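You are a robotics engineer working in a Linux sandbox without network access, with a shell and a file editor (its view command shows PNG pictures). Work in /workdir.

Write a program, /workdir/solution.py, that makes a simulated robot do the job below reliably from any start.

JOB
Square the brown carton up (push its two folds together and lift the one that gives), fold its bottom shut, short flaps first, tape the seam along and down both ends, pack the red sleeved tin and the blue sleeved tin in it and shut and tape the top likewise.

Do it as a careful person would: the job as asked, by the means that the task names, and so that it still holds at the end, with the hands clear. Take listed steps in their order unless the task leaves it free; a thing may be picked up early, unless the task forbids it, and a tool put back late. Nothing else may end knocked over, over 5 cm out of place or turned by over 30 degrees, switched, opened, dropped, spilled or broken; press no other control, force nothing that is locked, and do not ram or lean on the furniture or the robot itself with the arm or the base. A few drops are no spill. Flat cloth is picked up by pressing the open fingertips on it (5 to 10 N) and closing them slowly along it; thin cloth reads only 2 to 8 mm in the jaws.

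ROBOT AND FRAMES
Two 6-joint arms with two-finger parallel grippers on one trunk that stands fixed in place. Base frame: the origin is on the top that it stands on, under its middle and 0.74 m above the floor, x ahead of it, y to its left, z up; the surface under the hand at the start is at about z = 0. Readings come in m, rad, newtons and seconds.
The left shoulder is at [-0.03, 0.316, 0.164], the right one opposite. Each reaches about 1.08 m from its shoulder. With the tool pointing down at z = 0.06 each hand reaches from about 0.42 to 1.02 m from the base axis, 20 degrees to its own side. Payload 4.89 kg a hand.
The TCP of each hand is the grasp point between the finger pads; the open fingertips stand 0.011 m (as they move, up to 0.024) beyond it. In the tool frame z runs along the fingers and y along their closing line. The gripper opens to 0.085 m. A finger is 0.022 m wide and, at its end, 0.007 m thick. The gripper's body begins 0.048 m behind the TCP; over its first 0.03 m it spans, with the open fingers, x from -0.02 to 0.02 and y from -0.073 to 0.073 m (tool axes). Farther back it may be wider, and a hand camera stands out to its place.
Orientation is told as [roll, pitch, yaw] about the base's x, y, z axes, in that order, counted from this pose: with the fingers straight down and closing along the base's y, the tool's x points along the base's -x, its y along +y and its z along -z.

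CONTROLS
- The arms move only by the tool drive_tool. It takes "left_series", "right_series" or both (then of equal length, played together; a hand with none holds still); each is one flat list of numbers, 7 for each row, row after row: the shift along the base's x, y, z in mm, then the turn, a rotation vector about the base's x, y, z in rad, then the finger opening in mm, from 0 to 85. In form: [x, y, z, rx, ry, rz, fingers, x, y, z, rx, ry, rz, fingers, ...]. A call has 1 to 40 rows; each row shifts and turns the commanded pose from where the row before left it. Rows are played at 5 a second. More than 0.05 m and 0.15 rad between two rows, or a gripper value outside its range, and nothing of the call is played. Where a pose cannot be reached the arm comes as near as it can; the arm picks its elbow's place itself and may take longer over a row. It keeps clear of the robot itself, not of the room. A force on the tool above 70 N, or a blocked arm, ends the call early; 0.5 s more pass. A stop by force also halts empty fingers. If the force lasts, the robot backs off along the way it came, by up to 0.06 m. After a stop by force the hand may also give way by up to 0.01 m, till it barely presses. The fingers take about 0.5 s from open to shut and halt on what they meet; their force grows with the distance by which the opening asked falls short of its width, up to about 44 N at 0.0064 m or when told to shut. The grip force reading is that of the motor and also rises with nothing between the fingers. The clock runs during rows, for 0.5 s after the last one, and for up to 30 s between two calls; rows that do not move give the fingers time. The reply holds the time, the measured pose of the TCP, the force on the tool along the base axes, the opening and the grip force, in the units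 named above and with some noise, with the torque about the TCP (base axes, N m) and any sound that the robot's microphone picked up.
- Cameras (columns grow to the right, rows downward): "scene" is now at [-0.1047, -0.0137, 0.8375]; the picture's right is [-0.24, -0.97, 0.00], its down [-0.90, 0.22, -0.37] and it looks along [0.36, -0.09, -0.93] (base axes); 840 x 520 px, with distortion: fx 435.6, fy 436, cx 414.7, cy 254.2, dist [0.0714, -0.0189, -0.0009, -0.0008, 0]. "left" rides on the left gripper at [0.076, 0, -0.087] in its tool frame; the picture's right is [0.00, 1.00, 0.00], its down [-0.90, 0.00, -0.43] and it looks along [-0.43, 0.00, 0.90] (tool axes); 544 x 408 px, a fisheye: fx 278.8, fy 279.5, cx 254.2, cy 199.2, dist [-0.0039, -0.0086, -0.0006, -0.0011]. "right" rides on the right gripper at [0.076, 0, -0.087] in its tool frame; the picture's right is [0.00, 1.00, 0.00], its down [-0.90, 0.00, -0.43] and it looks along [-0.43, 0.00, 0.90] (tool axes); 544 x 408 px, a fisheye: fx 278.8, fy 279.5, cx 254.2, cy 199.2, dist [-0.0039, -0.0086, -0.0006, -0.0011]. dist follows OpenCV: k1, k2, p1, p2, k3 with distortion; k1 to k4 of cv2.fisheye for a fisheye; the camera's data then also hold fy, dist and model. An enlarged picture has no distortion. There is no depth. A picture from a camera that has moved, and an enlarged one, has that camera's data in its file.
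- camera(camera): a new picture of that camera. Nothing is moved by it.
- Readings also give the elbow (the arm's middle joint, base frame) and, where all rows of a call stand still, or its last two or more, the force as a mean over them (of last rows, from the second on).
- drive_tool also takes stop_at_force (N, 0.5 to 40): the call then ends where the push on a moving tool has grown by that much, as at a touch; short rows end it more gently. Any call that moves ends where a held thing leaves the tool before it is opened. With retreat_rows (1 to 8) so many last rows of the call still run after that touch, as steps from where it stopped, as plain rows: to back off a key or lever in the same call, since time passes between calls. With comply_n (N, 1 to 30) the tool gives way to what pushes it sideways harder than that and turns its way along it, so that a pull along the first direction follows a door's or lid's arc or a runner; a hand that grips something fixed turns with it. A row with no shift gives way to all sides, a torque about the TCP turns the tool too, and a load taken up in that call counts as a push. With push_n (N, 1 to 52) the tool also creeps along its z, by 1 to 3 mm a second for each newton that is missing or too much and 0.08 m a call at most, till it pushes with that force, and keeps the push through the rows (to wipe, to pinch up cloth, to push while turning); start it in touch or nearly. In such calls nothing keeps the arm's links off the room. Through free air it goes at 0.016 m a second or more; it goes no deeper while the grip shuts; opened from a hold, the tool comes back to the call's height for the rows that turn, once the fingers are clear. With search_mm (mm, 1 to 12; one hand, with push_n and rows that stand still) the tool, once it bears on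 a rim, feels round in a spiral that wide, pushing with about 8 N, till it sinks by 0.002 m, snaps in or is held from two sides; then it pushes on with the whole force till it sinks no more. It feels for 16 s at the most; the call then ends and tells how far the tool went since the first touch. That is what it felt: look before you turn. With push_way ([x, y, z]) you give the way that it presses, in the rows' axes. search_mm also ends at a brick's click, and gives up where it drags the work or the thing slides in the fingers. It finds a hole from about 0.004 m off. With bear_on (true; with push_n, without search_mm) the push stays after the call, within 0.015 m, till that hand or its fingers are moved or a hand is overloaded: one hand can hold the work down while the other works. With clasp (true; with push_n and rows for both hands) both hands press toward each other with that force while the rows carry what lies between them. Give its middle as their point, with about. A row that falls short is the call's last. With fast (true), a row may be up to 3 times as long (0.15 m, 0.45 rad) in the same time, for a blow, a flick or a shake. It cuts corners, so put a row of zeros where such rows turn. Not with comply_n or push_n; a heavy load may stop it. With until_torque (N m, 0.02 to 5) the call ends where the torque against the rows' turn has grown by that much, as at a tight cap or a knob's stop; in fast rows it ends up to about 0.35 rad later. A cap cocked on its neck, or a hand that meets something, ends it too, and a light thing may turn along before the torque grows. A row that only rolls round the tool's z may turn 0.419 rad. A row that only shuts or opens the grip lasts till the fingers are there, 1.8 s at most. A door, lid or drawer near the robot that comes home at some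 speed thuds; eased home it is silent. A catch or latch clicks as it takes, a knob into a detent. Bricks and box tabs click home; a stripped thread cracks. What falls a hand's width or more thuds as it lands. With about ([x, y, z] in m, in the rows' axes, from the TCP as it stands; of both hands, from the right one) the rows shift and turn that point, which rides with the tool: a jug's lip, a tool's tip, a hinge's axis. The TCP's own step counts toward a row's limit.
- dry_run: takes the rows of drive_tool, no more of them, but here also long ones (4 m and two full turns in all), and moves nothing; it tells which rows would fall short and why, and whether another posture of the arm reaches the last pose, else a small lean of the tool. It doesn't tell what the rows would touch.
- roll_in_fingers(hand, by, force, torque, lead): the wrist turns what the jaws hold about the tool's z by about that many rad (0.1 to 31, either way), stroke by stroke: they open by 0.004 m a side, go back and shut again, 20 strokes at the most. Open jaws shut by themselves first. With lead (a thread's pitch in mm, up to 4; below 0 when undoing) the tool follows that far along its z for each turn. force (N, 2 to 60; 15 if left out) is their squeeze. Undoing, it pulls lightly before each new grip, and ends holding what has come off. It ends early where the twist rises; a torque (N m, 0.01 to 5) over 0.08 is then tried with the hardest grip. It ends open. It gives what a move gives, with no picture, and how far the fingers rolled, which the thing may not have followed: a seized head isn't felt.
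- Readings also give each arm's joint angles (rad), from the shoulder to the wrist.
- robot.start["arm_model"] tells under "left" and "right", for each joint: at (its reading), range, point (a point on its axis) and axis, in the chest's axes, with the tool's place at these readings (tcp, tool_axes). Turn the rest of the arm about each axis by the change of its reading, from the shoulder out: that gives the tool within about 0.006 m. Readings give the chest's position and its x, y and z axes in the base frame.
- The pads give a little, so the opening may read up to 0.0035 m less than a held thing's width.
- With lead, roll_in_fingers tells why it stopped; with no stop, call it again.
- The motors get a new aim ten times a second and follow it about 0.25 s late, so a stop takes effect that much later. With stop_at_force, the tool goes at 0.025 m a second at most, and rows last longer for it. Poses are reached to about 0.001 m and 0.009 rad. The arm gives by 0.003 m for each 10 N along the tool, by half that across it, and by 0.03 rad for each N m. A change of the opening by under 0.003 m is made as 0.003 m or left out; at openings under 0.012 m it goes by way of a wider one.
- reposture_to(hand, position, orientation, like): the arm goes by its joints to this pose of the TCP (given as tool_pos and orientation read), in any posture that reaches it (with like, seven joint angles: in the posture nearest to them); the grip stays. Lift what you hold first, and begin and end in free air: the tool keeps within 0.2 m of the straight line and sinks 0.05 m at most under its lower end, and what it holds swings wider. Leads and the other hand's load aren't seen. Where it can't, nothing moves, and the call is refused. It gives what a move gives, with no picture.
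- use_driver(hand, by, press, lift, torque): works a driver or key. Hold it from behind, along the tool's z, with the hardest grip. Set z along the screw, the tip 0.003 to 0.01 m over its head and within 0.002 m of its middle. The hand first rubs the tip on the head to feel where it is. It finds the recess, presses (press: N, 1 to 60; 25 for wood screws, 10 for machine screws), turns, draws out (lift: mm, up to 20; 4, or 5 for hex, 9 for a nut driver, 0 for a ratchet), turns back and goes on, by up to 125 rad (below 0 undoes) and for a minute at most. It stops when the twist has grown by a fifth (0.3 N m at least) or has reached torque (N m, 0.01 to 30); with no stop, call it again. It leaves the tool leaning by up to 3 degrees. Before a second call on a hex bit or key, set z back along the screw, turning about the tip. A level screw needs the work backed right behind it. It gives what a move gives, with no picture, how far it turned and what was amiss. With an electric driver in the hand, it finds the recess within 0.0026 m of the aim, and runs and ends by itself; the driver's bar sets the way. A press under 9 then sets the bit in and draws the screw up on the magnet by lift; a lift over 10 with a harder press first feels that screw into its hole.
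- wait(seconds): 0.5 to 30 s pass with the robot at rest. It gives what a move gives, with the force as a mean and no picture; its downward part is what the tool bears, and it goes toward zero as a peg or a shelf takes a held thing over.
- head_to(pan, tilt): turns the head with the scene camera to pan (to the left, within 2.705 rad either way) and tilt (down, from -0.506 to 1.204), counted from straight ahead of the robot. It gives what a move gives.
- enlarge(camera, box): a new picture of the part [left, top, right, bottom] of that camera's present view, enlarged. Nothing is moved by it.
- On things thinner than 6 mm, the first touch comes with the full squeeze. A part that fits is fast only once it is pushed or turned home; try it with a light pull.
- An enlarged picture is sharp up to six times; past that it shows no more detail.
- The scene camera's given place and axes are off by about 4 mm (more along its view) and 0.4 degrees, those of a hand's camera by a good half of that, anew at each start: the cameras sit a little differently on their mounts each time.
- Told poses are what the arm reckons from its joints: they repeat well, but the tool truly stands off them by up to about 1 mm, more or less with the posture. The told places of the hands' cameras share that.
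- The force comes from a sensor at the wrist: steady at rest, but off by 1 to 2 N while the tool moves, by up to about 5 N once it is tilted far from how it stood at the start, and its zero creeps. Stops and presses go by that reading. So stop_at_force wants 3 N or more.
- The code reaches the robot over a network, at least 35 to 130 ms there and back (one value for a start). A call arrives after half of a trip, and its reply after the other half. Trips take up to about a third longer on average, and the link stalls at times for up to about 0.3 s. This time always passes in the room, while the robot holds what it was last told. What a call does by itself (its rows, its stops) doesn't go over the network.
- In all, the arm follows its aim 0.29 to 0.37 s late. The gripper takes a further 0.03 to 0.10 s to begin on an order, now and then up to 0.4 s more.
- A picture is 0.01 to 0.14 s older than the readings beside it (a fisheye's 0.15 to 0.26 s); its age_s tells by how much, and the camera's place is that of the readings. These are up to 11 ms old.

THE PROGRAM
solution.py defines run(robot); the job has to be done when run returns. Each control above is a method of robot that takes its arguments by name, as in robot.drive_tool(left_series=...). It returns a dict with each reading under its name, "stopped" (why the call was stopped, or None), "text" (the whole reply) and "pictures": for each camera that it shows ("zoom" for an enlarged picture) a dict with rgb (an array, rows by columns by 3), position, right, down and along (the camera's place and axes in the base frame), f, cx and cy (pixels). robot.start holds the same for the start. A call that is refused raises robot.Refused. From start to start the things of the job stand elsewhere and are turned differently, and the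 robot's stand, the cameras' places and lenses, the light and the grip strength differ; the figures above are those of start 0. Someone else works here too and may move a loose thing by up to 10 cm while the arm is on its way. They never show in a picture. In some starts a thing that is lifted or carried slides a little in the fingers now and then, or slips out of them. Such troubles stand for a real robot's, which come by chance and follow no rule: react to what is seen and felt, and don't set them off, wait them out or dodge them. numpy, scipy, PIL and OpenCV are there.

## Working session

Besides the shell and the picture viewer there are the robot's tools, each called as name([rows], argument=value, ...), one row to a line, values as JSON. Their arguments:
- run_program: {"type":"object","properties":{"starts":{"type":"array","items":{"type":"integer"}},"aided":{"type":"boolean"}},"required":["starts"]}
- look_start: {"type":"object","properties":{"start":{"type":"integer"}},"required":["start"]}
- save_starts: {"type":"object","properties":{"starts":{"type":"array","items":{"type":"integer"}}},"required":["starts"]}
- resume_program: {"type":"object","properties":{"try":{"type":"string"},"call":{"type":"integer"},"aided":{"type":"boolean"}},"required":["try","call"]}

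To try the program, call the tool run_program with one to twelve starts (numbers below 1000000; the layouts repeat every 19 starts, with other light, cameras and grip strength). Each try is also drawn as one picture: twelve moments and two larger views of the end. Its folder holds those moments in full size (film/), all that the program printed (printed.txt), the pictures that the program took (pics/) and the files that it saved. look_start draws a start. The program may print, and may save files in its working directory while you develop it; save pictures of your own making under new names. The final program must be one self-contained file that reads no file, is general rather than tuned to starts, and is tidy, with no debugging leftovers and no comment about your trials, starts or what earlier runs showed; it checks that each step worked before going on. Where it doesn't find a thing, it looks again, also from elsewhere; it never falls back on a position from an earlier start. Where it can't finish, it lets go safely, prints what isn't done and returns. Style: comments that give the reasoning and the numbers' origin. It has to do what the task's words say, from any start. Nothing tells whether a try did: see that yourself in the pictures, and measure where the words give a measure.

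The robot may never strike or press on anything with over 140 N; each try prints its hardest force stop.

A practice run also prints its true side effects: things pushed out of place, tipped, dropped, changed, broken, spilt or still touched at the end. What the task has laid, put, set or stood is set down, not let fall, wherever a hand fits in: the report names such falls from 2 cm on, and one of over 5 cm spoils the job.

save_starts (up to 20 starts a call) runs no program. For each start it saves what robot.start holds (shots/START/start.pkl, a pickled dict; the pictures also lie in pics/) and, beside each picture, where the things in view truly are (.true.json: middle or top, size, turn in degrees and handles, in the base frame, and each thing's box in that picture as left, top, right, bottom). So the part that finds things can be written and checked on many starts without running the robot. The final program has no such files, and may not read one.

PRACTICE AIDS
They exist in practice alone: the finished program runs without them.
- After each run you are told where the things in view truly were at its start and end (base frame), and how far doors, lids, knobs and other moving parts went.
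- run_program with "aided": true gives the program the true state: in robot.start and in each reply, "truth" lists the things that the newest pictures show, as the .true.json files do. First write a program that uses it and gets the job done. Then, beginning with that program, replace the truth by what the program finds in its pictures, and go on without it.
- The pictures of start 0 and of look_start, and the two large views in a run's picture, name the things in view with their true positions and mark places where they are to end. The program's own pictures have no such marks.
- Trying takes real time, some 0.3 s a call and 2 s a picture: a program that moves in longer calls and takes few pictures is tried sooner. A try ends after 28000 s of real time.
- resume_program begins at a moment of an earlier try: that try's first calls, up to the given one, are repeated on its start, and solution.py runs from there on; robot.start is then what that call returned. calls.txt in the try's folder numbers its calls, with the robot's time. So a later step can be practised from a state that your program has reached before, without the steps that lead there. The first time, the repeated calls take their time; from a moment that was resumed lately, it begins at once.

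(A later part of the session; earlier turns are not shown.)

```bash
cd /workdir; cat > /tmp/d3.py <<'E'
import sys; sys.path.insert(0,'/tmp')
from k1 import *
orig=S.Cell.choose_pair
def cp(c,lm,lo,rm,ro,work):
    o=''
    for arm,ms,op in((c.left,lm,lo),(c.right,rm,ro)):
        r=c.rate(arm,ms,op,work=work,beside=S.NO_LOAD); k=r.argmax(); o+=' | %s op%.0f #%d %.0f %s'%(arm.side,op*1000,k,r[k]*1000,why(c,arm,ms[k].poses,op,work=work))
    print('    ',o); return orig(c,lm,lo,rm,ro,work)
S.Cell.choose_pair=cp
for k,site in((17,(0.29,0,45)),(6,(0.32,-0.15,55)),(4,(0.32,-0.12,55))):
    c,places=cell_for(k); P=S.Planner(c); site=S.on_table(*site); print(k)
    box=S.Box(site@S.pose(0*Z,S.turn(X,180)),(-1,))
    for axis in(Y,X):
      for sense in(1,-1):
        b=box; print('  axis',axis,'sense',sense)
        for n in range(2):
            try: pair=P.rolling(b,axis,(sense,),site[:3,3])
            except S.Trouble: break
            b=S.Box(pair[0].way[0],(-1,))
E
OMP_NUM_THREADS=1 python /tmp/d3.py
```

```text
17
  axis [0. 1. 0.] sense 1
      | left op60 #10 -19 w3-post@17:-19 cam-shoulder@0:-2 | right op0 #7 52 block-box@16:52 cam-bench@18:53
      | left op0 #2 41 block-box@16:41 j3@18:42 | right op60 #2 24 j3@16:24 block-box@15:26
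      | left op60 #10 -24 w3-post@16:-24 cam-shoulder@0:-13 | right op0 #4 32 cam-clutter@17:32 j3@16:33
      | left op0 #2 29 block-box@15:29 j3@18:31 | right op60 #2 16 w2-bench@0:16 links-table@16:22
  axis [0. 1. 0.] sense -1
      | left op60 #10 -16 w3-post@1:-16 cam-shoulder@18:-13 | right op0 #7 52 block-box@16:52 cam-bench@18:53
      | left op0 #2 41 block-box@16:41 j3@18:42 | right op60 #2 16 w2-bench@18:16 j3@2:26
      | left op60 #13 -12 w3-clutter@16:-12 links-table@16:7 | right op0 #2 29 block-box@14:29 cam-clutter@17:30
      | left op0 #2 29 block-box@15:29 j3@18:31 | right op60 #12 -3 w2-shoulder@2:-3 block-box@3:10
  axis [1. 0. 0.] sense 1
      | left op60 #2 20 j6@0:20 links-clutter@1:25 | right op0 #2 28 j3@18:28 block-box@16:30
      | left op0 #0 34 block-box@16:34 cam-clutter@17:50 | right op60 #14 -67 w2-post@4:-67 w1-base@17:-55
      | left op60 #10 2 links-clutter@1:2 block-box@2:11 | right op0 #2 23 j3@18:23 block-box@16:29
      | left op0 #1 29 block-box@16:29 cam-clutter@17:31 | right op60 #13 -57 cam-shoulder@18:-57 links-table@17:7
  axis [1. 0. 0.] sense -1
      | left op60 #10 2 links-clutter@17:2 block-box@16:11 | right op0 #2 28 j3@18:28 block-box@16:30
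      | left op0 #0 34 block-box@16:34 cam-clutter@17:50 | right op60 #12 -59 w2-post@16:-59 cam-shoulder@0:-21
      | left op60 #11 -0 w3-bench@0:-0 links-clutter@17:1 | right op0 #2 23 j3@18:23 block-box@16:29
      | left op0 #1 29 block-box@16:29 cam-clutter@17:31 | right op60 #14 -61 w2-post@14:-61 w1-base@1:-55
6
  axis [0. 1. 0.] sense 1
      | left op60 #14 11 block-box@14:11 w3-fore@15:16 | right op0 #14 8 cam-bench@18:8 block-box@16:12
      | left op0 #0 45 cam-post@17:45 block-box@16:49 | right op60 #11 -66 w3-bench@0:-66 cam-bench@2:-27
  axis [0. 1. 0.] sense -1
      | left op60 #14 13 block-box@3:13 w3-fore@3:16 | right op0 #14 8 cam-bench@18:8 block-box@16:12
      | left op0 #0 45 cam-post@17:45 block-box@16:49 | right op60 #11 -66 w3-bench@18:-66 cam-bench@15:-29
  axis [1. 0. 0.] sense 1
      | left op60 #12 3 w3-bench@18:3 block-box@16:10 | right op0 #13 -167 links-shoulder@18:-167 block-box@15:17
      | left op0 #5 43 cam-clutter@16:43 block-box@16:47 | right op60 #14 -244 w3-upper@0:-244 elbow-post@18:-49
  axis [1. 0. 0.] sense -1
      | left op60 #12 1 w2-clutter@16:1 w3-bench@0:3 | right op0 #13 -167 links-shoulder@18:-167 block-box@15:17
      | left op0 #5 43 cam-clutter@16:43 block-box@16:47 | right op60 #14 -261 w2-upper@18:-261 elbow-post@0:-52
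4
  axis [0. 1. 0.] sense 1
      | left op60 #14 11 block-box@14:11 w2-post@11:12 | right op0 #12 33 block-box@16:33 cam-bench@18:34
      | left op0 #0 47 cam-post@17:47 block-box@16:49 | right op60 #11 -43 w3-bench@0:-43 w3-bench@0:-17
      | left op60 #11 -7 w2-post@18:-7 block-box@14:10 | right op0 #12 11 cam-bench@18:11 block-box@15:12
      | left op0 #1 29 block-box@14:29 cam-post@18:37 | right op60 #11 -40 w3-bench@0:-40 w3-bench@0:-17
  axis [0. 1. 0.] sense -1
      | left op60 #14 13 w2-post@7:13 block-box@3:13 | right op0 #12 33 block-box@16:33 cam-bench@18:34
      | left op0 #0 47 cam-post@17:47 block-box@16:49 | right op60 #11 -40 w3-bench@18:-40 w3-bench@18:-17
      | left op60 #14 7 w2-post@7:7 block-box@6:10 | right op0 #12 11 cam-bench@18:11 block-box@14:12
      | left op0 #1 29 block-box@14:29 cam-post@18:37 | right op60 #11 -45 w3-bench@17:-45 links-clutter@17:-24
  axis [1. 0. 0.] sense 1
      | left op60 #2 26 block-box@16:26 links-clutter@1:28 | right op0 #13 -126 links-shoulder@18:-126 block-box@15:17
      | left op0 #0 34 block-box@16:34 cam-clutter@17:49 | right op60 #11 -169 w1-base@1:-169 j3@1:-9
  axis [1. 0. 0.] sense -1
      | left op60 #10 10 w3-bench@0:10 block-box@15:11 | right op0 #13 -126 links-shoulder@18:-126 block-box@16:17
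      | left op0 #0 34 block-box@16:34 cam-clutter@17:49 | right op60 #14 -206 cam-fore@17:-206 j3@12:-6
```

```bash
cd /workdir; python - <<'E'
p='/workdir/src/e_job.py'; s=open(p).read()
a=s.index('def least_room(*moves):'); b=s.index('    def dragging(self, flat, site):')
s=s[:a]+'''def least_room(*moves):
    return min(move.room for move in moves)


def upside_down(site, shut=()):
    return Box(site @ pose(0 * Z, turn(X, 180)), shut)


def swept(*moves):
    """All balls of the arms and of what they move, along these moves."""
    return np.vstack([part.reshape(-1, 4) for move in moves for part in (move.balls, move.moved)])


class Planner:
    """Chooses places on the table and the hands' moves. Nothing here moves the robot."""

    def __init__(self, cell):
        self.cell = cell
        self.left, self.right = cell.arms

    @contextmanager
    def supposing(self, without=(), **blocks):
        """For a while, reckon with these blocks too, and without those named."""
        kept = self.cell.blocks
        self.cell.blocks = {name: part for name, part in {**kept, **blocks}.items() if name not in without}
        try:
            yield
        finally:
            self.cell.blocks = kept

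    def floor_room(self, frames, balls, skip=()):
        """For each pose, the least room of these balls, laid out from it."""
        return self.cell.room_at(laid_out(frames, balls), skip).min(-1)

    def moving(self, move, frames, balls, name):
        """Count the room of the thing that a move takes through these poses toward the move's room."""
        move.moved, move.room = laid_out(frames, balls), min(move.room, self.floor_room(frames, balls, [name]).min())
        if move.room <= 0:
            raise Trouble(f"no room to move the {name}")

    @staticmethod
    def best(candidates, moves_of, what):
        """The first candidate whose moves have room enough, else the roomiest of the first twenty; and its moves."""
        found = []
        for candidate in candidates[:20]:
            with suppress(Trouble):
                found.append((candidate, moves_of(candidate)))
                if least_room(*found[-1][1]) > ENOUGH:
                    break
        if not found:
            raise Trouble(f"no room {what}")
        return max(found, key=lambda result: least_room(*result[1]))

    # ---- places

    def carrying(self, arms, name, place, grips, spots):
        """The move that takes a loose thing to one of the spots, earlier ones by preference."""
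        def moves():
            return [Move(reaching(place, grip) + reaching(spot, grip), spot) for spot in spots for grip in grips]

        arm = max(arms, key=lambda arm: self.cell.merit(self.cell.rate(arm, moves(), JAWS[name], work=name)).max(initial=-1))
        return self.cell.choose(arm, moves(), JAWS[name], work=name)

    def parking(self, name, spots, grips, reserved):
        """Those spots for a loose thing from which the left hand can take it, the best first, and their rooms.

        The thing had better be clear of the `reserved` balls, though the arms may find other moves.
        """
        balls = GUN_BALLS if name == "gun" else TIN_BALLS
        room = self.floor_room(spots, balls, [name])
        spots, room = spots[room > 0.008], room[room > 0.008]
        clear = (map_value(map_of(reserved), apply(spots, balls[:, :3])) - balls[:, 3]).min(-1)
        merit = np.minimum(room, PLENTY) + np.minimum(clear, PLENTY) - np.linspace(0, 0.006, len(spots))
        order = np.argsort(-merit)[:1000]
        moves = [Move(reaching(spot, grip)) for spot in spots[order] for grip in grips]
        handy = self.cell.rate(self.left, moves, JAWS[name], work=name).reshape(-1, len(grips)).max(1)
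        ranks = [k for k in np.argsort(-merit[order] - 2 * np.minimum(handy, PLENTY)) if handy[k] > 0.004]
        return spots[order][ranks], np.minimum(handy, np.minimum(room, clear)[order])[ranks]

    def tin_spots(self, name, place, site, reserved):
        """Where a tin can wait until it is packed; none if it can stay."""
        spots = [on_table(*spot) for spot in product(sweep(-0.04, 0.56, 0.012), sweep(-0.2, 0.35, 0.012), (0, 45, 90, 135))]
        spots.sort(key=lambda spot: norm(spot[:3, 3] - place[:3, 3]))
        with self.supposing(without=["carton"], box=Box(site, (-1,)).solid()):
            if any(self.parking(name, place[None], PACKING_GRIPS, reserved)[1] > 0.008):
                return []
            spots = self.parking(name, np.array(spots), PACKING_GRIPS, reserved)[0]
        if not len(spots):
            raise Trouble(f"no free spot for the {name}")
        return [spot @ on_table(0, 0, yaw) for spot in spots[:12] for yaw in (0, 180)]

    def handing_over(self, site, grip, home, reserved):
        """The right hand's move that lays the gun where the left hand can take it by its taping grip."""
        spots = np.array([on_table(*spot) for spot in product(sweep(0.18, 0.44, 0.02), sweep(-0.6, -0.2, 0.02), range(105, 300, 15))])
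        with self.supposing(box=upside_down(site).roofed()):
            spots, rooms = self.parking("gun", spots, [grip], reserved)
            move = self.carrying([self.right], "gun", home, FETCH_GRIPS, spots[:60])
        move.moved = laid_out(move.way, GUN_BALLS)
        return move

    def taping_site(self, gun):
        """Where the box is to stand, the left hand's grip on the gun, and all moves made there.

        The seam has to lie about diagonal, so that the left arm has the gun at its own side.
        """
        sites = np.array([on_table(*site) for site in product(sweep(0.26, 0.365, 0.015), sweep(-0.2, 0.01, 0.015), (45, 35, 55))])
        free = self.floor_room(sites, footprint(-0.125, 0.125, OUTER[1]))
        sites, free, candidates = sites[free > 0.01], free[free > 0.01], []
        for grip in TAPING_GRIPS:
            moves = [Move(taping_outline(upside_down(site), grip) + taping_outline(Box(site, (-1,)), grip)) for site in sites]
            with self.supposing(without=["gun"]):
                room = np.minimum(self.cell.rate(self.left, moves, HANDLE_WIDTH, load_of("gun", grip)), free)
            candidates += [(min(room, PLENTY) - 0.03 * norm((table_place(site) - [0.29, 0, 45]) * [1, 0.7, 0.003]), site, grip)
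                           for site, room in zip(sites, room) if room > 0]

        def moves_of(candidate):
            site, grip = candidate
            boxes = upside_down(site), Box(site, (-1,))
            with self.supposing(without=["gun"]):
                moves = [move for box in boxes for move in (*self.taping(box, grip), *self.short_folding(box), *self.long_folding(box))]
                moves += [self.packing(boxes[1], corner) for corner in (1, -1)]
            return moves + [self.handing_over(site, grip, gun, swept(*moves))]

        return self.best([candidate[1:] for candidate in sorted(candidates, key=lambda candidate: -candidate[0])], moves_of, "to tape the box")

    def turning_site(self, site):
        """Where the box is to be turned over and which way round, and the moves from the taping site and back."""
        places = [on_table(*place) for place in product(sweep(0.22, 0.34, 0.04), sweep(-0.16, 0.04, 0.04), (25, 5))]
        places = sorted(np.array(places)[self.floor_room(places, footprint(-0.14, 0.14, OUTER[1])) > 0.015], key=lambda place: apart(place, site)[0])

        def moves_of(candidate):
            place, sense = candidate
            first = self.rolling(upside_down(place, (-1,)), Y, sense)
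            second = self.rolling(Box(first[0].way, (-1,)), Y, sense)
            return [*first, *second, *self.shifting(upside_down(site, (-1,)), place), self.steering(Box(second[0].way, (-1,)), site)]

        return self.best(list(product([site, *places], (1, -1))), moves_of, "to turn the box over")

    def squaring_site(self, flat, taping_site):
        """Where the flat carton is to lie and how far it is to slide as it opens, and the moves up to the taping site."""
        sites = [on_table(*site) for site in product(sweep(0.18, 0.33, 0.015), sweep(-0.2, 0.14, 0.02), (-90, -80, -70, -60, -100))]
        free = self.floor_room(sites, footprint(FIXED_FOLD - 0.02, GIVING_FOLD + 0.02, FLAT_HALF_WIDTH), ["mounts"]) > 0.015
        candidates = list(product([flat, *np.array(sites)[free]], (0, 0.04, -0.04, 0.08, -0.08)))
        pairs = [self.squaring(*candidate) for candidate in candidates]
        room = np.min([self.cell.rate(arm, [pair[k] for pair in pairs], 0.05) for k, arm in enumerate(self.cell.arms)], 0)
        ends = np.array([site @ pose(X * slide) for site, slide in candidates])
        room = np.minimum(room, self.floor_room(ends, footprint(FIXED_FOLD - 0.04, INNER[0], FLAT_HALF_WIDTH), ["mounts"]))
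        # Best of all it stays where it is, and ends near the taping site.
        cost = [0.3 * norm(end[:3, 3] - taping_site[:3, 3]) + 0.1 * abs(slide) + 0.04 * (site is not flat)
                + 0.1 * norm(site[:3, 3] - flat[:3, 3]) for end, (site, slide) in zip(ends, candidates)]
        order = np.argsort(cost - 6 * np.minimum(room, 0.015))

        def moves_of(k):
            rolls = self.standing_up(lying_box(ends[k]), taping_site)
            pairs[k][0].moved = laid_out([blend(flat, candidates[k][0], share) for share in (0.5, 1)] + [ends[k]], CARTON_POINTS)
            return [*pairs[k], *rolls, self.steering(Box(rolls[0].way), taping_site)]

        chosen, moves = self.best(order[room[order] > 0], moves_of, "to square the carton")
        return candidates[chosen], moves

    # ---- moves

    def squaring(self, flat, slide):
        """The outlines of both hands' moves in squaring, the carton sliding lengthwise between them."""
        slid = flat @ pose(X * slide)
        fixed = Move([fixed_fold_hand(flat, 0.012, 0.06), fixed_fold_hand(flat, 0.012),
                      fixed_fold_hand(slid, 0.003, 0.0095, 25), fixed_fold_hand(slid, 0.03, 0.05, 25)])
        giving = Move([giving_fold_hand(flat, 2, 0.012, 0.05), giving_fold_hand(flat, 2, 0.012, 0),
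                       *[giving_fold_hand(slid, angle, 0, 0) for angle in (65, 90, 135)]])
        return fixed, giving

'''+s[b:]
s=s.replace('''        outline, start, goal = footprint(FIXED_FOLD, GIVING_FOLD, FLAT_HALF_WIDTH), table_place(flat), table_place(site)''','''        start, goal = table_place(flat), table_place(site)''').replace('for place in places], outline, ["carton", "mounts"])','for place in places], CARTON_POINTS, ["carton", "mounts"])')
a=s.index('    def rolling(self, box, axis, senses, end_at):'); b=s.index('    def short_folding(self, box):')
s=s[:a]+'''    def rolling(self, box, axis, sense, shift=(0, 0, 0)):
        """Both hands' moves that roll the clasped box a quarter turn about its own x or y axis.

        One hand's two fingertips turn it, the other's shut tips are the pivot. `sense` is 1, -1, or 0
        for no roll; meanwhile the box goes over the table by `shift` (x, y, yaw).
        """
        middle, half, about = box.frame[:3, 3], OUTER @ axis, box.frame[:3, :3] @ axis
        leftward = about * np.sign(about[1])
        # The box is lifted 12 mm, turned with its lowest corner at that height, and set down.
        shares = np.array([0, *sweep(0, 1, 1 / 12), 1])
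        unrolled = shifted(box.frame, shares[:, None] * shift)
        frames = np.array([frame @ pose(0 * Z, turn(axis, 90 * sense * share)) for frame, share in zip(unrolled, shares)])
        frames[:, 2, 3] += np.pad(np.full(13, 0.012), 1) - [box.lowest(frame) for frame in frames]
        unrolled[:, 2, 3] = frames[:, 2, 3]

        def clasping(outward, cone, swing, opening):
            rotation = axes(-outward * cos(cone) - turn(leftward, swing) @ Z * sin(cone), outward)
            tool = touching(middle + outward * (half - 0.002), rotation, opening, -outward)   # 2 mm each make 5 N
            steps = (frames if opening else unrolled) @ inverse(box.frame)
            near, far = ([raised(step @ pose(outward * gap) @ tool, lift) for step in steps[[0, -1]]] for gap, lift in ((0.02, 0), (0.04, 0.02)))
            return Move([far[0], near[0], *steps @ tool, near[1], far[1]], frames[-1])

        pairs = []
        for turner in self.cell.arms:
            choices = []
            for arm, outward in ((self.left, leftward), (self.right, -leftward)):
                if arm is turner:   # it swings through a quarter turn, so it starts 45 degrees back
                    opening, swings = 0.06, np.array([0, 15, -15, 30, -30]) - 45 * sense * np.sign(about[1])
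                else:
                    opening, swings = SHUT, (0, 25, -25, 50, -50)
                choices += [[clasping(outward, cone, swing, opening) for cone in (56, 48, 64) for swing in swings], opening]
            with self.supposing(box=box.solid()), suppress(Trouble):
                pairs.append(self.cell.choose_pair(*choices, "box"))
        if not pairs:
            raise Trouble("the arms have no room to roll the box")
        pair = pairs[self.cell.merit(np.array([least_room(*pair) for pair in pairs])).argmax()]
        self.moving(pair[0], frames, box.points(), "box")
        return pair

    def standing_up(self, box, site):
        return self.rolling(box, X, -1, (*(site[:2, 3] - box.frame[:2, 3]) / 2, 0))

    def shifting(self, box, site):
        return self.rolling(box, Y, 0, table_place(site) - table_place(box.ground()))

    def steering(self, box, site):
        """The left hand's move that slides the standing box to a site, holding it by an upright long flap."""
        ground, rim, moves = box.ground(), box.top() - CARD + FLAP, []
        way = [blend(ground, site, share) for share in sweep(0, 1, 0.25)]
        for side, lean, camera in product((1, -1), (0, 15, -15, 30, -30), (1, -1)):
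            poses = [place @ pose([0, side * (INNER[1] + CARD / 2), rim - 0.012], leaning(X, lean, camera * X)) for place in way]
            moves.append(Move([drawn_back(poses[0], 0.06), *poses, drawn_back(poses[-1], 0.06)]))
        move = self.cell.choose(self.left, moves, 0.04, work="box")
        self.moving(move, way, footprint(-OUTER[0], OUTER[0], OUTER[1]), "box")
        return move

'''+s[b:]
s=s.replace('''        with self.supposing(without=["gun"], box=box.body()):
            taper = self.cell.choose(self.left, [Move(taping_outline(box, grip))], HANDLE_WIDTH, load_of("gun", grip), "box")
        with self.supposing(without=["gun"], box=box.body()):
''','''        with self.supposing(without=["gun"], box=box.body()):
            taper = self.cell.choose(self.left, [Move(taping_outline(box, grip))], HANDLE_WIDTH, load_of("gun", grip), "box")
''')
a=s.index('    def choose_sites(self):'); b=s.index('    def drag_carton(self):')
s=s[:a]+'''    def choose_sites(self):
        """Decide where each step is done. The tins are left out of that: they will make way."""
        plan = self.plan
        with plan.supposing(without=["carton", *TINS]):
            (self.taping_site, self.taping_grip), taping = plan.taping_site(self.places["gun"])
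            with plan.supposing(without=["gun"]):
                self.turning_site, turning = plan.turning_site(self.taping_site)
            fetching = plan.handing_over(self.taping_site, self.taping_grip, self.places["gun"], swept(*taping[:-1], *turning))
            self.squaring_site, squaring = plan.squaring_site(self.places["carton"], self.taping_site)
        self.gun_spot, self.reserved = fetching.way, swept(*taping[:-1], *turning, fetching, *squaring)

    def park_tins(self):
        """Move each tin that is in the way, or that the left hand cannot take as it has to for packing."""
        for name in sorted(TINS, key=lambda name: -self.places[name][0, 3]):
            spots = self.plan.tin_spots(name, self.places[name], self.taping_site, self.reserved)
            if spots:
                self.carry(self.cell.arms, name, TIN_GRIPS, spots)

'''+s[b:]
a=s.index('    def roll(self, pair):'); b=s.index('    def steer(self):')
s=s[:a]+'''    def roll(self, pair):
        """Clasp the box, roll or shift it and set it down."""
        self.cell.begin(*pair)
        for first, last, step in ((1, 2, 0.02), (2, 3, 0.003), (3, -3, 0.015), (-3, -2, 0.003), (-2, -1, 0.005), (-1, None, 0.02)):
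            self.cell.play(pair, first, last, step)
        self.set_box(Box(pair[0].way, self.box.shut))
        self.look_at_box()

    def stand_bottom_up(self):
        self.roll(self.plan.standing_up(self.box, self.taping_site))

    def turn_over(self):
        site, sense = self.turning_site
        if not is_at(self.box.ground(), site):
            self.roll(self.plan.shifting(self.box, site))
        sense *= np.sign(self.box.frame[:3, 0] @ site[:3, 0])
        for _ in range(2):
            self.roll(self.plan.rolling(self.box, Y, sense))

'''+s[b:]
s=s.replace("if (apart(self.box.ground(), site) < np.array([0.012, 0.07])).all():","if is_at(self.box.ground(), site):").replace("if (apart(self.places[\"carton\"], site) < np.array([0.01, 0.08])).all():","if is_at(self.places[\"carton\"], site):")
s=s.replace('''def upside_down(''','''def is_at(place, site):
    """Near enough for the moves that were planned for a site to have room still."""
    return (apart(place, site) < np.array([0.008, 0.06])).all()


def upside_down(''')
s=s.replace("self.box = self.taping_site = self.taping_grip = self.gun_spot = self.gun_home = self.squaring_site = None","self.box = self.squaring_site = self.taping_site = self.turning_site = self.reserved = None\n        self.taping_grip = self.gun_spot = self.gun_home = None")
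s=s.replace('''        self.carry([self.right], "gun", FETCH_GRIPS, [self.gun_home])''','''        """Lay the gun back, as near to where it lay as the right arm has room."""
        steps = sorted(product((0, 0.015, -0.015), (0, 0.015, -0.015), (0, 10, -10)), key=np.count_nonzero)
        self.carry([self.right], "gun", FETCH_GRIPS, shifted(self.gun_home, np.array(steps)))''')
open(p,'w').write(s)

p='/workdir/src/b_arm.py'; s=open(p).read()
s=s.replace('''        self.arm = self.opening = self.balls = self.room = None   # known once it has been rated
''','''        self.arm = self.opening = self.balls = self.room = None   # known once it has been rated
        self.moved = NO_LOAD   # the balls of a thing that it moves along
''')
s=s.replace('''PLENTY = 0.02           # more room than this makes a move no better
''','''ENOUGH, PLENTY = 0.012, 0.02   # room with which to stop searching, and beyond which a move gets no better


def map_value(table_map, points):
    cell = np.clip(np.rint((points[..., :2] - MAP_LOW) / MAP_STEP).astype(int), 0, np.array(MAP_SHAPE) - 1)
    return table_map[cell[..., 0], cell[..., 1]]


def map_of(balls):
    """Each map cell's distance from where these balls come low enough to meet a thing on the table; below 0 there."""
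    taken = np.zeros(MAP_SHAPE, np.uint8)
    for x, y, z, radius in balls[balls[:, 2] - balls[:, 3] < CLUTTER_HEIGHT]:
        across = max(0.012, np.sqrt(radius ** 2 - max(z - CLUTTER_HEIGHT, 0) ** 2))
        cv2.circle(taken, np.rint(([x, y] - MAP_LOW) / MAP_STEP).astype(int)[::-1].tolist(), round(across / MAP_STEP), 1, -1)
    taken = cv2.morphologyEx(taken, cv2.MORPH_CLOSE, np.ones((7, 7)))   # the balls sample the moves with gaps
    return (distance_transform_edt(taken == 0) - distance_transform_edt(taken)) * MAP_STEP
''')
s=s.replace('''        cell = np.clip(np.rint((centres[..., :2] - MAP_LOW) / MAP_STEP).astype(int), 0, np.array(MAP_SHAPE) - 1)
        room = np.hypot(self.clutter[cell[..., 0], cell[..., 1]], np.maximum''','''        room = np.hypot(map_value(self.clutter, centres), np.maximum''')
open(p,'w').write(s)

p='/workdir/src/d_see.py'; s=open(p).read()
a=s.index('def shifted(frame, steps):'); b=s.index('def tin_outline(colour):'); sh=s[a:b]; s=s[:a]+s[b:]
open(p,'w').write(s)
p='/workdir/src/a_geo.py'; s=open(p).read()
s=s.replace('def drawn_back(',sh+'def drawn_back(')
s=s.replace('def twist(a, b):','''def laid_out(frames, balls):
    """Balls (n x 4: centre, radius) given in each of these poses, in the base frame."""
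    centres = apply(np.reshape(frames, (-1, 4, 4)), balls[:, :3])
    return np.concatenate([centres, balls[:, 3:] + 0 * centres[..., :1]], -1)


def twist(a, b):''')
open(p,'w').write(s)
p='/workdir/src/c_things.py'; s=open(p).read()
s=s.replace('''    return np.column_stack([apply(inverse(grip), balls[:, :3]), balls[:, 3]])''','''    return laid_out(inverse(grip), balls)[0]''')
s=s.replace('''class Box:''','''CARTON_POINTS = footprint(FIXED_FOLD, GIVING_FOLD, FLAT_HALF_WIDTH)


class Box:''')
s=s.replace('''    def ground(self):''','''    def points(self):
        """A grid through the box with its flaps, as balls without size in its own frame."""
        return np.array([[*point, 0] for point in product(*[sweep(low, high, 0.04) for low, high in zip(self.low, self.high)])])

    def ground(self):''')
open(p,'w').write(s)
p='/workdir/dev/kmock.py'; s=open(p).read()
s=s.replace("            if what=='plan': out+=' gun%s b%.0f'","            if what=='plan': out+=' T%s%+d %.0fs'%(np.round(S.table_place(job.turning_site[0]),2).tolist(),job.turning_site[1],time.time()-t0)\n            if what=='plan': out+=' gun%s b%.0f'")
s=s.replace("    S.Eyes=Eyes;","""    rooms={}
    if not hasattr(S.Cell,'begin0'): S.Cell.begin0=S.Cell.begin
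    def begin(c,*m,**k): rooms[rob.step]=min(rooms.get(rob.step,1),*[x.room for x in m]); S.Cell.begin0(c,*m,**k)
    S.Cell.begin=begin
    S.Eyes=Eyes;""").replace("rob.low[:4] or '',","{k[:12]:round(v*1000) for k,v in rooms.items() if v<0.008} or '',rob.low[:2] or '',")
open(p,'w').write(s)
E
time W=420 dev/kall.sh
```

```text
Still running in the background as job /tmp/bash_jobs.1000/f263184bcade (pid 8209).
```

```bash
cat /tmp/bash_jobs.1000/f263184bcade/std*
```

```text
real	11m44.359s
user	15m39.479s
sys	6m58.426s
0 OK sim 750 s 270 calls cpu 143  W[0.3,-0.02,45.0] S[0.26,-0.14,-80.0,0] T[0.28,-0.04,5.0]+1 128s gun[0.24,-0.24,165.0] b33 tins[[-0.04,0.21,-135.0],[0.07,0.12,135.0]] {'fetch the gu': 8} 
1 FAIL plan: Trouble('no room to tape the box') [('choose_sites', 1131), ('taping_site', 856), ('best', 783)] sim 8 s 3 calls cpu 78   
3 OK sim 700 s 250 calls cpu 40  W[0.29,0.01,45.0] S[0.29,-0.04,-80.0,0] T[0.29,0.01,45.0]+1 26s gun[0.18,-0.2,150.0] b33 tins[[0.15,0.16,180.0],[0.49,0.11,135.0]]  
4 OK sim 752 s 268 calls cpu 59  W[0.32,-0.06,35.0] S[0.25,-0.18,-70.0,0] T[0.28,-0.08,25.0]+1 43s gun[0.3,-0.32,180.0] b33 tins[[0.1,0.12,45.0],[0.52,0.03,90.0]]  
5 FAIL plan: Trouble('the right arm has no room to work on the gun') [('choose_sites', 1134), ('handing_over', 829), ('carrying', 794), ('choose', 433)] sim 7 s 3 calls cpu 67   
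6 FAIL plan: Trouble('no room to turn the box over') [('choose_sites', 1133), ('turning_site', 869), ('best', 783)] sim 7 s 3 calls cpu 100   
7 OK sim 763 s 270 calls cpu 76  W[0.32,-0.06,35.0] S[0.33,-0.2,-90.0,0] T[0.28,-0.08,25.0]+1 58s gun[0.3,-0.32,180.0] b33 tins[[0.1,-0.13,90.0],[0.52,-0.01,90.0]]  
8 OK sim 758 s 268 calls cpu 77  W[0.32,-0.06,35.0] S[0.25,-0.16,-70.0,0] T[0.28,-0.08,25.0]+1 60s gun[0.3,-0.32,180.0] b33 tins[[0.09,0.12,0.0],[0.52,-0.01,90.0]]  
9 OK sim 687 s 240 calls cpu 37  W[0.29,-0.0,45.0] S[0.32,-0.02,-90.0,0] T[0.29,-0.0,45.0]+1 25s gun[0.24,-0.24,165.0] b33 tins[[0.17,0.15,41.13],[0.42,0.18,135.0]]  
10 OK sim 701 s 241 calls cpu 33  W[0.29,0.01,45.0] S[0.3,0.08,-90.0,0.08] T[0.29,0.01,45.0]+1 21s gun[0.18,-0.2,150.0] b33 tins[[0.11,0.18,-90.0],[0.4,0.3,30.0]]  
11 OK sim 758 s 268 calls cpu 78  W[0.32,-0.06,35.0] S[0.26,-0.18,-70.0,0] T[0.28,-0.08,25.0]+1 63s gun[0.3,-0.32,180.0] b33 tins[[0.1,0.12,45.0],[0.52,-0.01,90.0]]  
12 OK sim 710 s 250 calls cpu 96  W[0.29,0.01,45.0] S[0.26,-0.08,-80.0,0] T[0.29,0.01,45.0]+1 82s gun[0.18,-0.2,150.0] b33 tins[[0.1,0.12,45.0],[0.49,0.11,135.0]]  
13 FAIL plan: Trouble('no room to turn the box over') [('choose_sites', 1133), ('turning_site', 869), ('best', 783)] sim 7 s 3 calls cpu 75   
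14 FAIL plan: Trouble('no room to turn the box over') [('choose_sites', 1133), ('turning_site', 869), ('best', 783)] sim 7 s 3 calls cpu 74   
15 OK sim 717 s 250 calls cpu 116  W[0.29,0.01,45.0] S[0.26,-0.08,-70.0,0] T[0.29,0.01,45.0]+1 101s gun[0.18,-0.2,150.0] b33 tins[[0.1,0.16,45.0],[0.51,0.13,45.0]]  
16 OK sim 711 s 250 calls cpu 37  W[0.29,0.01,45.0] S[0.29,-0.04,-80.0,0] T[0.29,0.01,45.0]+1 23s gun[0.18,-0.2,150.0] b33 tins[[0.15,0.16,0.0],[0.44,0.17,135.0]]  
17 OK sim 714 s 250 calls cpu 103  W[0.29,0.01,45.0] S[0.26,-0.08,-80.0,0] T[0.29,0.01,45.0]+1 88s gun[0.18,-0.2,150.0] b33 tins[[0.11,0.13,0.0],[0.49,0.11,135.0]]  
18 OK sim 777 s 271 calls cpu 78  W[0.29,0.01,45.0] S[0.21,-0.04,-70.0,0.04] T[0.31,0.0,25.0]+1 65s gun[0.18,-0.2,150.0] b33 tins[[0.04,0.15,-45.0],[0.55,-0.02,90.0]]  
```

```bash
cd /workdir; cat > /tmp/d4.py <<'E'
import sys; sys.path.insert(0,'/tmp')
from k1 import *
import cProfile,pstats
c,places=cell_for(17); P=S.Planner(c); c.blocks['gun']=S.blocks_of('gun',places['gun'])
def go():
    (site,grip),m=P.taping_site(places['gun']); P.turning_site(site); P.squaring_site(places['carton'],site)
cProfile.run('go()','/tmp/prof'); pstats.Stats('/tmp/prof').sort_stats('cumtime').print_stats(32)
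E
OMP_NUM_THREADS=1 python /tmp/d4.py | cut -c1-130 | tail -38
```

```text
   Ordered by: cumulative time
   List reduced from 265 to 32 due to restriction <32>

   ncalls  tottime  percall  cumtime  percall filename:lineno(function)
        1    0.000    0.000   87.921   87.921 {built-in method builtins.exec}
        1    0.002    0.002   87.921   87.921 <string>:1(<module>)
        1    0.005    0.005   87.919   87.919 /tmp/d4.py:5(go)
        3    0.002    0.001   78.574   26.191 /tmp/SRC.py:1173(best)
      104    0.356    0.003   74.033    0.712 /tmp/SRC.py:436(choose_pair)
       48    0.020    0.000   71.266    1.485 /tmp/SRC.py:1322(rolling)
     1028   66.604    0.065   70.844    0.069 /tmp/SRC.py:149(ball_distance)
        1    0.000    0.000   70.288   70.288 /tmp/SRC.py:1258(turning_site)
       20    0.004    0.000   70.277    3.514 /tmp/SRC.py:1263(moves_of)
        8    0.001    0.000   22.046    2.756 /tmp/SRC.py:1364(shifting)
      252    0.028    0.000   11.472    0.046 /tmp/SRC.py:406(rate)
        1    0.009    0.009   11.280   11.280 /tmp/SRC.py:1233(taping_site)
      252    0.079    0.000    9.783    0.039 /tmp/SRC.py:395(arm_room)
   140718    9.414    0.000    9.414    0.000 {method 'reduce' of 'numpy.ufunc' objects}
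        2    0.000    0.000    7.067    3.533 /tmp/SRC.py:1248(moves_of)
        1    0.013    0.013    6.346    6.346 /tmp/SRC.py:1271(squaring_site)
      280    0.469    0.002    4.929    0.018 /tmp/SRC.py:318(body)
     2878    1.488    0.001    4.922    0.002 /tmp/SRC.py:143(block_distance)
      303    0.144    0.000    4.812    0.016 /tmp/SRC.py:386(room_at)
     6157    0.022    0.000    4.222    0.001 {method 'min' of 'numpy.ndarray' objects}
      560    1.480    0.003    3.965    0.007 /tmp/SRC.py:133(segment_distance)
        4    0.001    0.000    3.653    0.913 /tmp/SRC.py:1378(short_folding)
    35356    0.023    0.000    2.376    0.000 {method 'max' of 'numpy.ndarray' objects}
     2360    0.019    0.000    2.353    0.001 /tmp/SRC.py:1295(squaring)
    21240    0.100    0.000    2.255    0.000 /tmp/SRC.py:1099(fold_edge)
     6116    0.728    0.000    2.251    0.000 /tmp/SRC.py:34(dot)
    61221    0.060    0.000    1.949    0.000 /tmp/SRC.py:38(norm)
        2    0.005    0.002    1.942    0.971 /tmp/SRC.py:1224(handing_over)
```

```bash
cd /workdir; python - <<'E'
p='/workdir/src/a_geo.py'; s=open(p).read()
a=s.index('def ball_distance('); b=s.index('def find_path(')
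s=s[:a]+'''def ball_distance(balls, others, far=0.05):
    """For each set of balls (n x k x 4: centre, radius), its least distance from the other balls, up to `far`."""
    flat, others = balls.reshape(-1, 4), others.reshape(-1, 4)
    towards = unit((others.mean(0) - flat.mean(0))[:3])   # what lies far apart along this need not be compared
    fronts, backs = flat @ [*towards, 1], others @ [*towards, -1]
    near, others = np.flatnonzero(fronts > backs.min() - far), others[backs < fronts.max() + far]
    gaps = np.full(len(flat), far)
    for part in np.array_split(near, len(near) // 200 + 1):
        gaps[part] = (cdist(flat[part, :3], others[:, :3]) - others[:, 3]).min(1, initial=1) - flat[part, 3]
    return np.minimum(gaps, far).reshape(len(balls), -1).min(1)


'''+s[b:]
s=s.replace("from scipy.spatial.transform","from scipy.spatial.distance import cdist\nfrom scipy.spatial.transform")
s=s.replace('''    outside = np.abs((points - frame[:3, 3]) @ frame[:3, :3]) - half
    return norm(np.maximum(outside, 0)) + np.minimum(outside.max(-1), 0)''','''    x, y, z = (np.abs(points @ axis - frame[:3, 3] @ axis) - size for axis, size in zip(frame[:3, :3].T, half))
    return np.sqrt(sum(np.maximum(beyond, 0) ** 2 for beyond in (x, y, z))) + np.minimum(np.maximum(np.maximum(x, y), z), 0)''')
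s=s.replace("    return (a * b).sum(-1)",'    return np.einsum("...i,...i", a, b)').replace("    return np.linalg.norm(v, axis=-1)","    return np.sqrt(dot(v, v))")
open(p,'w').write(s)
E
OMP_NUM_THREADS=1 python /tmp/d4.py | cut -c1-130 | tail -36 | head -22
cat > /tmp/d3.py <<'E'
import sys; sys.path.insert(0,'/tmp')
from k1 import *
orig=S.Cell.choose_pair; L=[]
def cp(c,lm,lo,rm,ro,work):
    o=[]
    for arm,ms,op in((c.left,lm,lo),(c.right,rm,ro)):
        r=c.rate(arm,ms,op,work=work,beside=S.NO_LOAD); k=r.argmax(); o.append((r[k],'%s op%.0f #%d %s'%(arm.side[0],op*1000,k,why(c,arm,ms[k].poses,op,work=work))))
    L.append(min(o)); return orig(c,lm,lo,rm,ro,work)
S.Cell.choose_pair=cp
for k in map(int,sys.argv[1:]):
    c,places=cell_for(k); P=S.Planner(c); print(k); R=[]
    for site in product((0.2,0.24,0.28,0.32),(-0.2,-0.15,-0.1,-0.05,0),(-15,5,25,45)):
      st=S.on_table(*site); f=P.floor_room([st],S.footprint(-0.14,0.14,0.079))[0]
      if f<0.005: continue
      for sense in(1,-1):
        b=S.Box(S.upside_down(st).frame@S.pose(0*Z,S.turn(Y,90*sense)),(-1,)); L.clear()
        try: r=S.least_room(*P.rolling(b,Y,sense))
        except S.Trouble: r=-1
        R.append((max(L)[0],r,site,sense,'%.0f'%(f*1000),max(L)[1]))
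    for x in sorted(R,reverse=True)[:8]: print('  %.0f %.0f'%(x[0]*1000,x[1]*1000),*x[2:])
E
OMP_NUM_THREADS=1 python /tmp/d3.py 6 14
```

```text
   ncalls  tottime  percall  cumtime  percall filename:lineno(function)
        1    0.000    0.000    9.820    9.820 {built-in method builtins.exec}
        1    0.001    0.001    9.820    9.820 <string>:1(<module>)
        1    0.004    0.004    9.819    9.819 /tmp/d4.py:5(go)
      252    0.015    0.000    4.484    0.018 /tmp/SRC.py:411(rate)
      252    0.055    0.000    4.232    0.017 /tmp/SRC.py:400(arm_room)
        3    0.001    0.000    4.207    1.402 /tmp/SRC.py:1178(best)
        1    0.006    0.006    3.841    3.841 /tmp/SRC.py:1238(taping_site)
        1    0.012    0.012    3.455    3.455 /tmp/SRC.py:1276(squaring_site)
      280    0.402    0.001    3.065    0.011 /tmp/SRC.py:323(body)
        1    0.000    0.000    2.518    2.518 /tmp/SRC.py:1263(turning_site)
       20    0.003    0.000    2.511    0.126 /tmp/SRC.py:1268(moves_of)
       48    0.015    0.000    2.438    0.051 /tmp/SRC.py:1327(rolling)
      560    1.398    0.002    2.247    0.004 /tmp/SRC.py:134(segment_distance)
     2360    0.018    0.000    2.234    0.001 /tmp/SRC.py:1300(squaring)
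    21240    0.098    0.000    2.139    0.000 /tmp/SRC.py:1104(fold_edge)
      104    0.013    0.000    1.952    0.019 /tmp/SRC.py:441(choose_pair)
        2    0.000    0.000    1.631    0.815 /tmp/SRC.py:1253(moves_of)
    26196    0.110    0.000    1.630    0.000 /tmp/SRC.py:51(axes)
    23316    0.063    0.000    1.566    0.000 /tmp/SRC.py:250(leaning)
6
  19 10 (0.28, -0.2, 5) 1 16 l op60 #3 cam-clutter@17:19 block-box@15:26
  19 19 (0.24, -0.2, 5) 1 55 l op60 #3 cam-clutter@17:19 block-box@4:26
  18 5 (0.28, -0.15, 5) 1 14 l op60 #3 links-clutter@0:18 block-box@15:26
  15 15 (0.28, -0.2, -15) -1 15 r op0 #13 upper-box@2:15 links-shoulder@18:30
  14 14 (0.28, -0.15, 5) -1 14 l op60 #2 cam-clutter@17:14 block-box@13:26
  14 14 (0.24, -0.15, 5) 1 54 l op60 #1 cam-clutter@16:14 block-box@2:26
  14 -1000 (0.32, -0.15, 25) 1 7 l op60 #1 cam-clutter@17:14 block-box@13:26
  12 12 (0.2, -0.15, 5) 1 34 r op0 #13 block-box@4:12 links-table@16:41
14
  29 26 (0.24, -0.2, 5) 1 39 r op0 #3 block-box@12:29 links-table@16:37
  26 25 (0.24, -0.15, 5) 1 36 l op60 #3 block-box@4:26 cam-clutter@17:36
  19 19 (0.24, -0.1, 5) 1 34 l op60 #3 cam-clutter@17:19 j3@18:24
  15 13 (0.24, -0.15, 5) -1 36 r op0 #13 upper-box@0:15 w2-bench@17:36
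  14 14 (0.24, -0.1, 5) -1 34 l op60 #2 cam-clutter@17:14 block-box@2:26
  12 12 (0.24, -0.1, 25) 1 17 l op60 #3 j5@2:12 links-post@18:18
  12 12 (0.24, -0.05, -15) 1 30 r op0 #11 block-box@16:12 links-shoulder@18:14
  12 12 (0.2, -0.15, 5) 1 34 r op0 #13 block-box@4:12 links-table@16:41
```

```bash
cd /workdir; python - <<'E'
p='/workdir/src/e_job.py'; s=open(p).read()
s=s.replace('''            move = self.carrying([self.right], "gun", home, FETCH_GRIPS, spots[:60])
        move.moved = laid_out(move.way, GUN_BALLS)
        return move''','''            spots, rooms = spots[rooms > 0][:150], rooms[rooms > 0][:150]
            moves = [Move(reaching(home, fetch) + reaching(spot, fetch), spot) for spot in spots for fetch in FETCH_GRIPS]
            rooms = np.minimum(self.cell.rate(self.right, moves, JAWS["gun"], work="gun"), np.repeat(rooms, len(FETCH_GRIPS)))
        if not (rooms > 0).any():
            raise Trouble("no spot to pass the gun from hand to hand")
        move = moves[self.cell.merit(rooms).argmax()]
        move.room, move.moved = rooms[moves.index(move)], laid_out(move.way, GUN_BALLS)
        return move''')
s=s.replace("- balls[:, 3]).min(-1)\n        merit","- balls[:, 3]).min(-1) + 0.01\n        merit")
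s=s.replace("PACKING_GRIPS, reserved)[1] > 0.008)","PACKING_GRIPS, reserved)[1] > ENOUGH)")
s=s.replace('''the roomiest of the first twenty; and its moves."""
        found = []
        for candidate in candidates[:20]:''','''the roomiest of the first so many; and its moves."""
        found = []
        for candidate in candidates[:count]:''').replace("def best(candidates, moves_of, what):","def best(candidates, moves_of, what, count=25):")
s=s.replace('''    def turning_site(self, site):
        """Where the box is to be turned over and which way round, and the moves from the taping site and back."""
        places = [on_table(*place) for place in product(sweep(0.22, 0.34, 0.04), sweep(-0.16, 0.04, 0.04), (25, 5))]''','''    def turning_site(self, site, grip, gun, reserved):
        """Where the box is to be turned over and which way round; the moves from the taping site and back, and last the gun's to its spot."""
        places = [on_table(*place) for place in product(sweep(0.21, 0.33, 0.03), sweep(-0.2, 0.04, 0.04), (25, 5))]''')
s=s.replace('''            first = self.rolling(upside_down(place, (-1,)), Y, sense)
            second = self.rolling(Box(first[0].way, (-1,)), Y, sense)
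            return [*first, *second, *self.shifting(upside_down(site, (-1,)), place), self.steering(Box(second[0].way, (-1,)), site)]

        return self.best(list(product([site, *places], (1, -1))), moves_of, "to turn the box over")''','''            with self.supposing(without=["gun"]):
                first = self.rolling(upside_down(place, (-1,)), Y, sense)
                second = self.rolling(Box(first[0].way, (-1,)), Y, sense)
                moves = [*first, *second, *self.shifting(upside_down(site, (-1,)), place), self.steering(Box(second[0].way, (-1,)), site)]
            return moves + [self.handing_over(site, grip, gun, np.vstack([reserved, swept(*moves)]))]

        return self.best(list(product([site, *places], (1, -1))), moves_of, "to turn the box over", 100)''')
s=s.replace('''            with plan.supposing(without=["gun"]):
                self.turning_site, turning = plan.turning_site(self.taping_site)
            fetching = plan.handing_over(self.taping_site, self.taping_grip, self.places["gun"], swept(*taping[:-1], *turning))
''','''            self.turning_site, turning = plan.turning_site(self.taping_site, self.taping_grip, self.places["gun"], swept(*taping[:-1]))
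''').replace("self.gun_spot, self.reserved = fetching.way, swept(*taping[:-1], *turning, fetching, *squaring)","self.gun_spot, self.reserved = turning[-1].way, swept(*taping[:-1], *turning, *squaring)")
open(p,'w').write(s)
E
time W=420 dev/kall.sh
```

```text
0 OK sim 749 s 270 calls cpu 17  W[0.3,-0.02,45.0] S[0.26,-0.14,-80.0,0] T[0.33,-0.04,25.0]+1 11s gun[0.18,-0.22,135.0] b33 tins[[-0.04,0.21,-135.0],[0.07,0.12,135.0]]  
1 OK sim 691 s 240 calls cpu 23  W[0.29,-0.0,45.0] S[0.3,0.14,-100.0,0.08] T[0.29,-0.0,45.0]+1 18s gun[0.36,-0.38,-120.0] b33 tins[[0.11,0.21,90.0],[0.44,0.3,144.47]]  
3 OK sim 711 s 250 calls cpu 13  W[0.29,-0.0,45.0] S[0.29,-0.04,-80.0,0] T[0.29,-0.0,45.0]+1 7s gun[0.2,-0.22,150.0] b33 tins[[0.17,0.13,45.0],[0.44,0.13,135.0]]  
4 OK sim 767 s 268 calls cpu 12  W[0.32,-0.06,35.0] S[0.25,-0.18,-70.0,0] T[0.28,-0.08,25.0]+1 6s gun[0.3,-0.54,-105.0] b18 tins[[0.09,0.11,0.0],[0.51,0.02,90.0]]  
5 OK sim 764 s 268 calls cpu 13  W[0.32,-0.06,35.0] S[0.29,-0.18,-90.0,0] T[0.28,-0.08,25.0]+1 7s gun[0.3,-0.54,-105.0] b18 tins[[0.1,-0.12,90.0],[0.51,0.0,90.0]]  
6 FAIL plan: Trouble('no room to turn the box over') [('choose_sites', 1144), ('turning_site', 881), ('best', 788)] sim 7 s 3 calls cpu 17   
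7 OK sim 759 s 268 calls cpu 16  W[0.32,-0.06,35.0] S[0.33,-0.2,-90.0,0] T[0.28,-0.08,25.0]+1 10s gun[0.3,-0.54,-105.0] b18 tins[[0.1,-0.12,90.0],[0.51,0.0,90.0]]  
8 OK sim 758 s 268 calls cpu 15  W[0.32,-0.06,35.0] S[0.25,-0.16,-70.0,0] T[0.28,-0.08,25.0]+1 9s gun[0.3,-0.54,-105.0] b18 tins[[0.09,0.11,180.0],[0.51,0.0,90.0]]  
9 OK sim 687 s 240 calls cpu 11  W[0.29,-0.0,45.0] S[0.32,-0.02,-90.0,0] T[0.29,-0.0,45.0]+1 6s gun[0.24,-0.24,150.0] b33 tins[[0.17,0.15,41.13],[0.41,0.17,135.0]]  
10 OK sim 699 s 241 calls cpu 9  W[0.29,-0.0,45.0] S[0.33,0.08,-100.0,0.08] T[0.29,-0.0,45.0]+1 5s gun[0.28,-0.24,165.0] b33 tins[[0.22,0.28,-45.0],[0.4,0.3,30.0]]  
11 OK sim 768 s 268 calls cpu 16  W[0.32,-0.06,35.0] S[0.26,-0.18,-70.0,0] T[0.28,-0.08,25.0]+1 10s gun[0.3,-0.54,-105.0] b18 tins[[0.09,0.11,0.0],[0.52,-0.02,45.0]]  
12 OK sim 716 s 251 calls cpu 12  W[0.29,-0.0,45.0] S[0.28,-0.08,-80.0,0] T[0.29,-0.0,45.0]+1 6s gun[0.2,-0.22,150.0] b33 tins[[0.14,0.12,0.0],[0.49,0.09,135.0]]  
13 OK sim 763 s 270 calls cpu 16  W[0.3,-0.02,45.0] S[0.19,-0.06,-70.0,0.08] T[0.26,-0.08,25.0]+1 10s gun[0.32,-0.54,-120.0] b33 tins[[-0.04,0.22,45.0],[0.04,0.13,0.0]] {'stand it bot': 1} 
14 FAIL square the carton: Trouble('the arms have no room to work on the carton together') [('square', 1186), ('choose_pair', 454)] sim 65 s 28 calls cpu 9  W[0.3,-0.02,45.0] S[0.25,-0.2,-80.0,-0.08] T[0.23,-0.08,25.0]+1 8s gun[0.34,-0.52,-105.0] b33 tins[[-0.04,0.22,45.0],[0.04,0.13,0.0]]  
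15 OK sim 714 s 250 calls cpu 11  W[0.29,-0.0,45.0] S[0.26,-0.08,-70.0,0] T[0.29,-0.0,45.0]+1 6s gun[0.2,-0.22,150.0] b33 tins[[0.12,0.15,90.0],[0.5,0.13,45.0]]  
16 OK sim 706 s 250 calls cpu 11  W[0.29,-0.0,45.0] S[0.29,-0.04,-80.0,0] T[0.29,-0.0,45.0]+1 6s gun[0.2,-0.22,150.0] b33 tins[[0.16,0.13,45.0],[0.42,0.16,135.0]]  
17 OK sim 714 s 250 calls cpu 12  W[0.29,-0.0,45.0] S[0.26,-0.08,-80.0,0] T[0.29,-0.0,45.0]+1 6s gun[0.2,-0.22,150.0] b33 tins[[0.14,0.12,0.0],[0.48,0.11,135.0]]  
18 OK sim 784 s 271 calls cpu 13  W[0.29,-0.0,45.0] S[0.21,-0.04,-70.0,0.04] T[0.28,-0.04,25.0]+1 7s gun[0.3,-0.54,-120.0] b33 tins[[0.04,0.13,-45.0],[0.5,-0.01,135.0]]  
real	2m8.522s
user	4m0.680s
sys	0m9.990s
```

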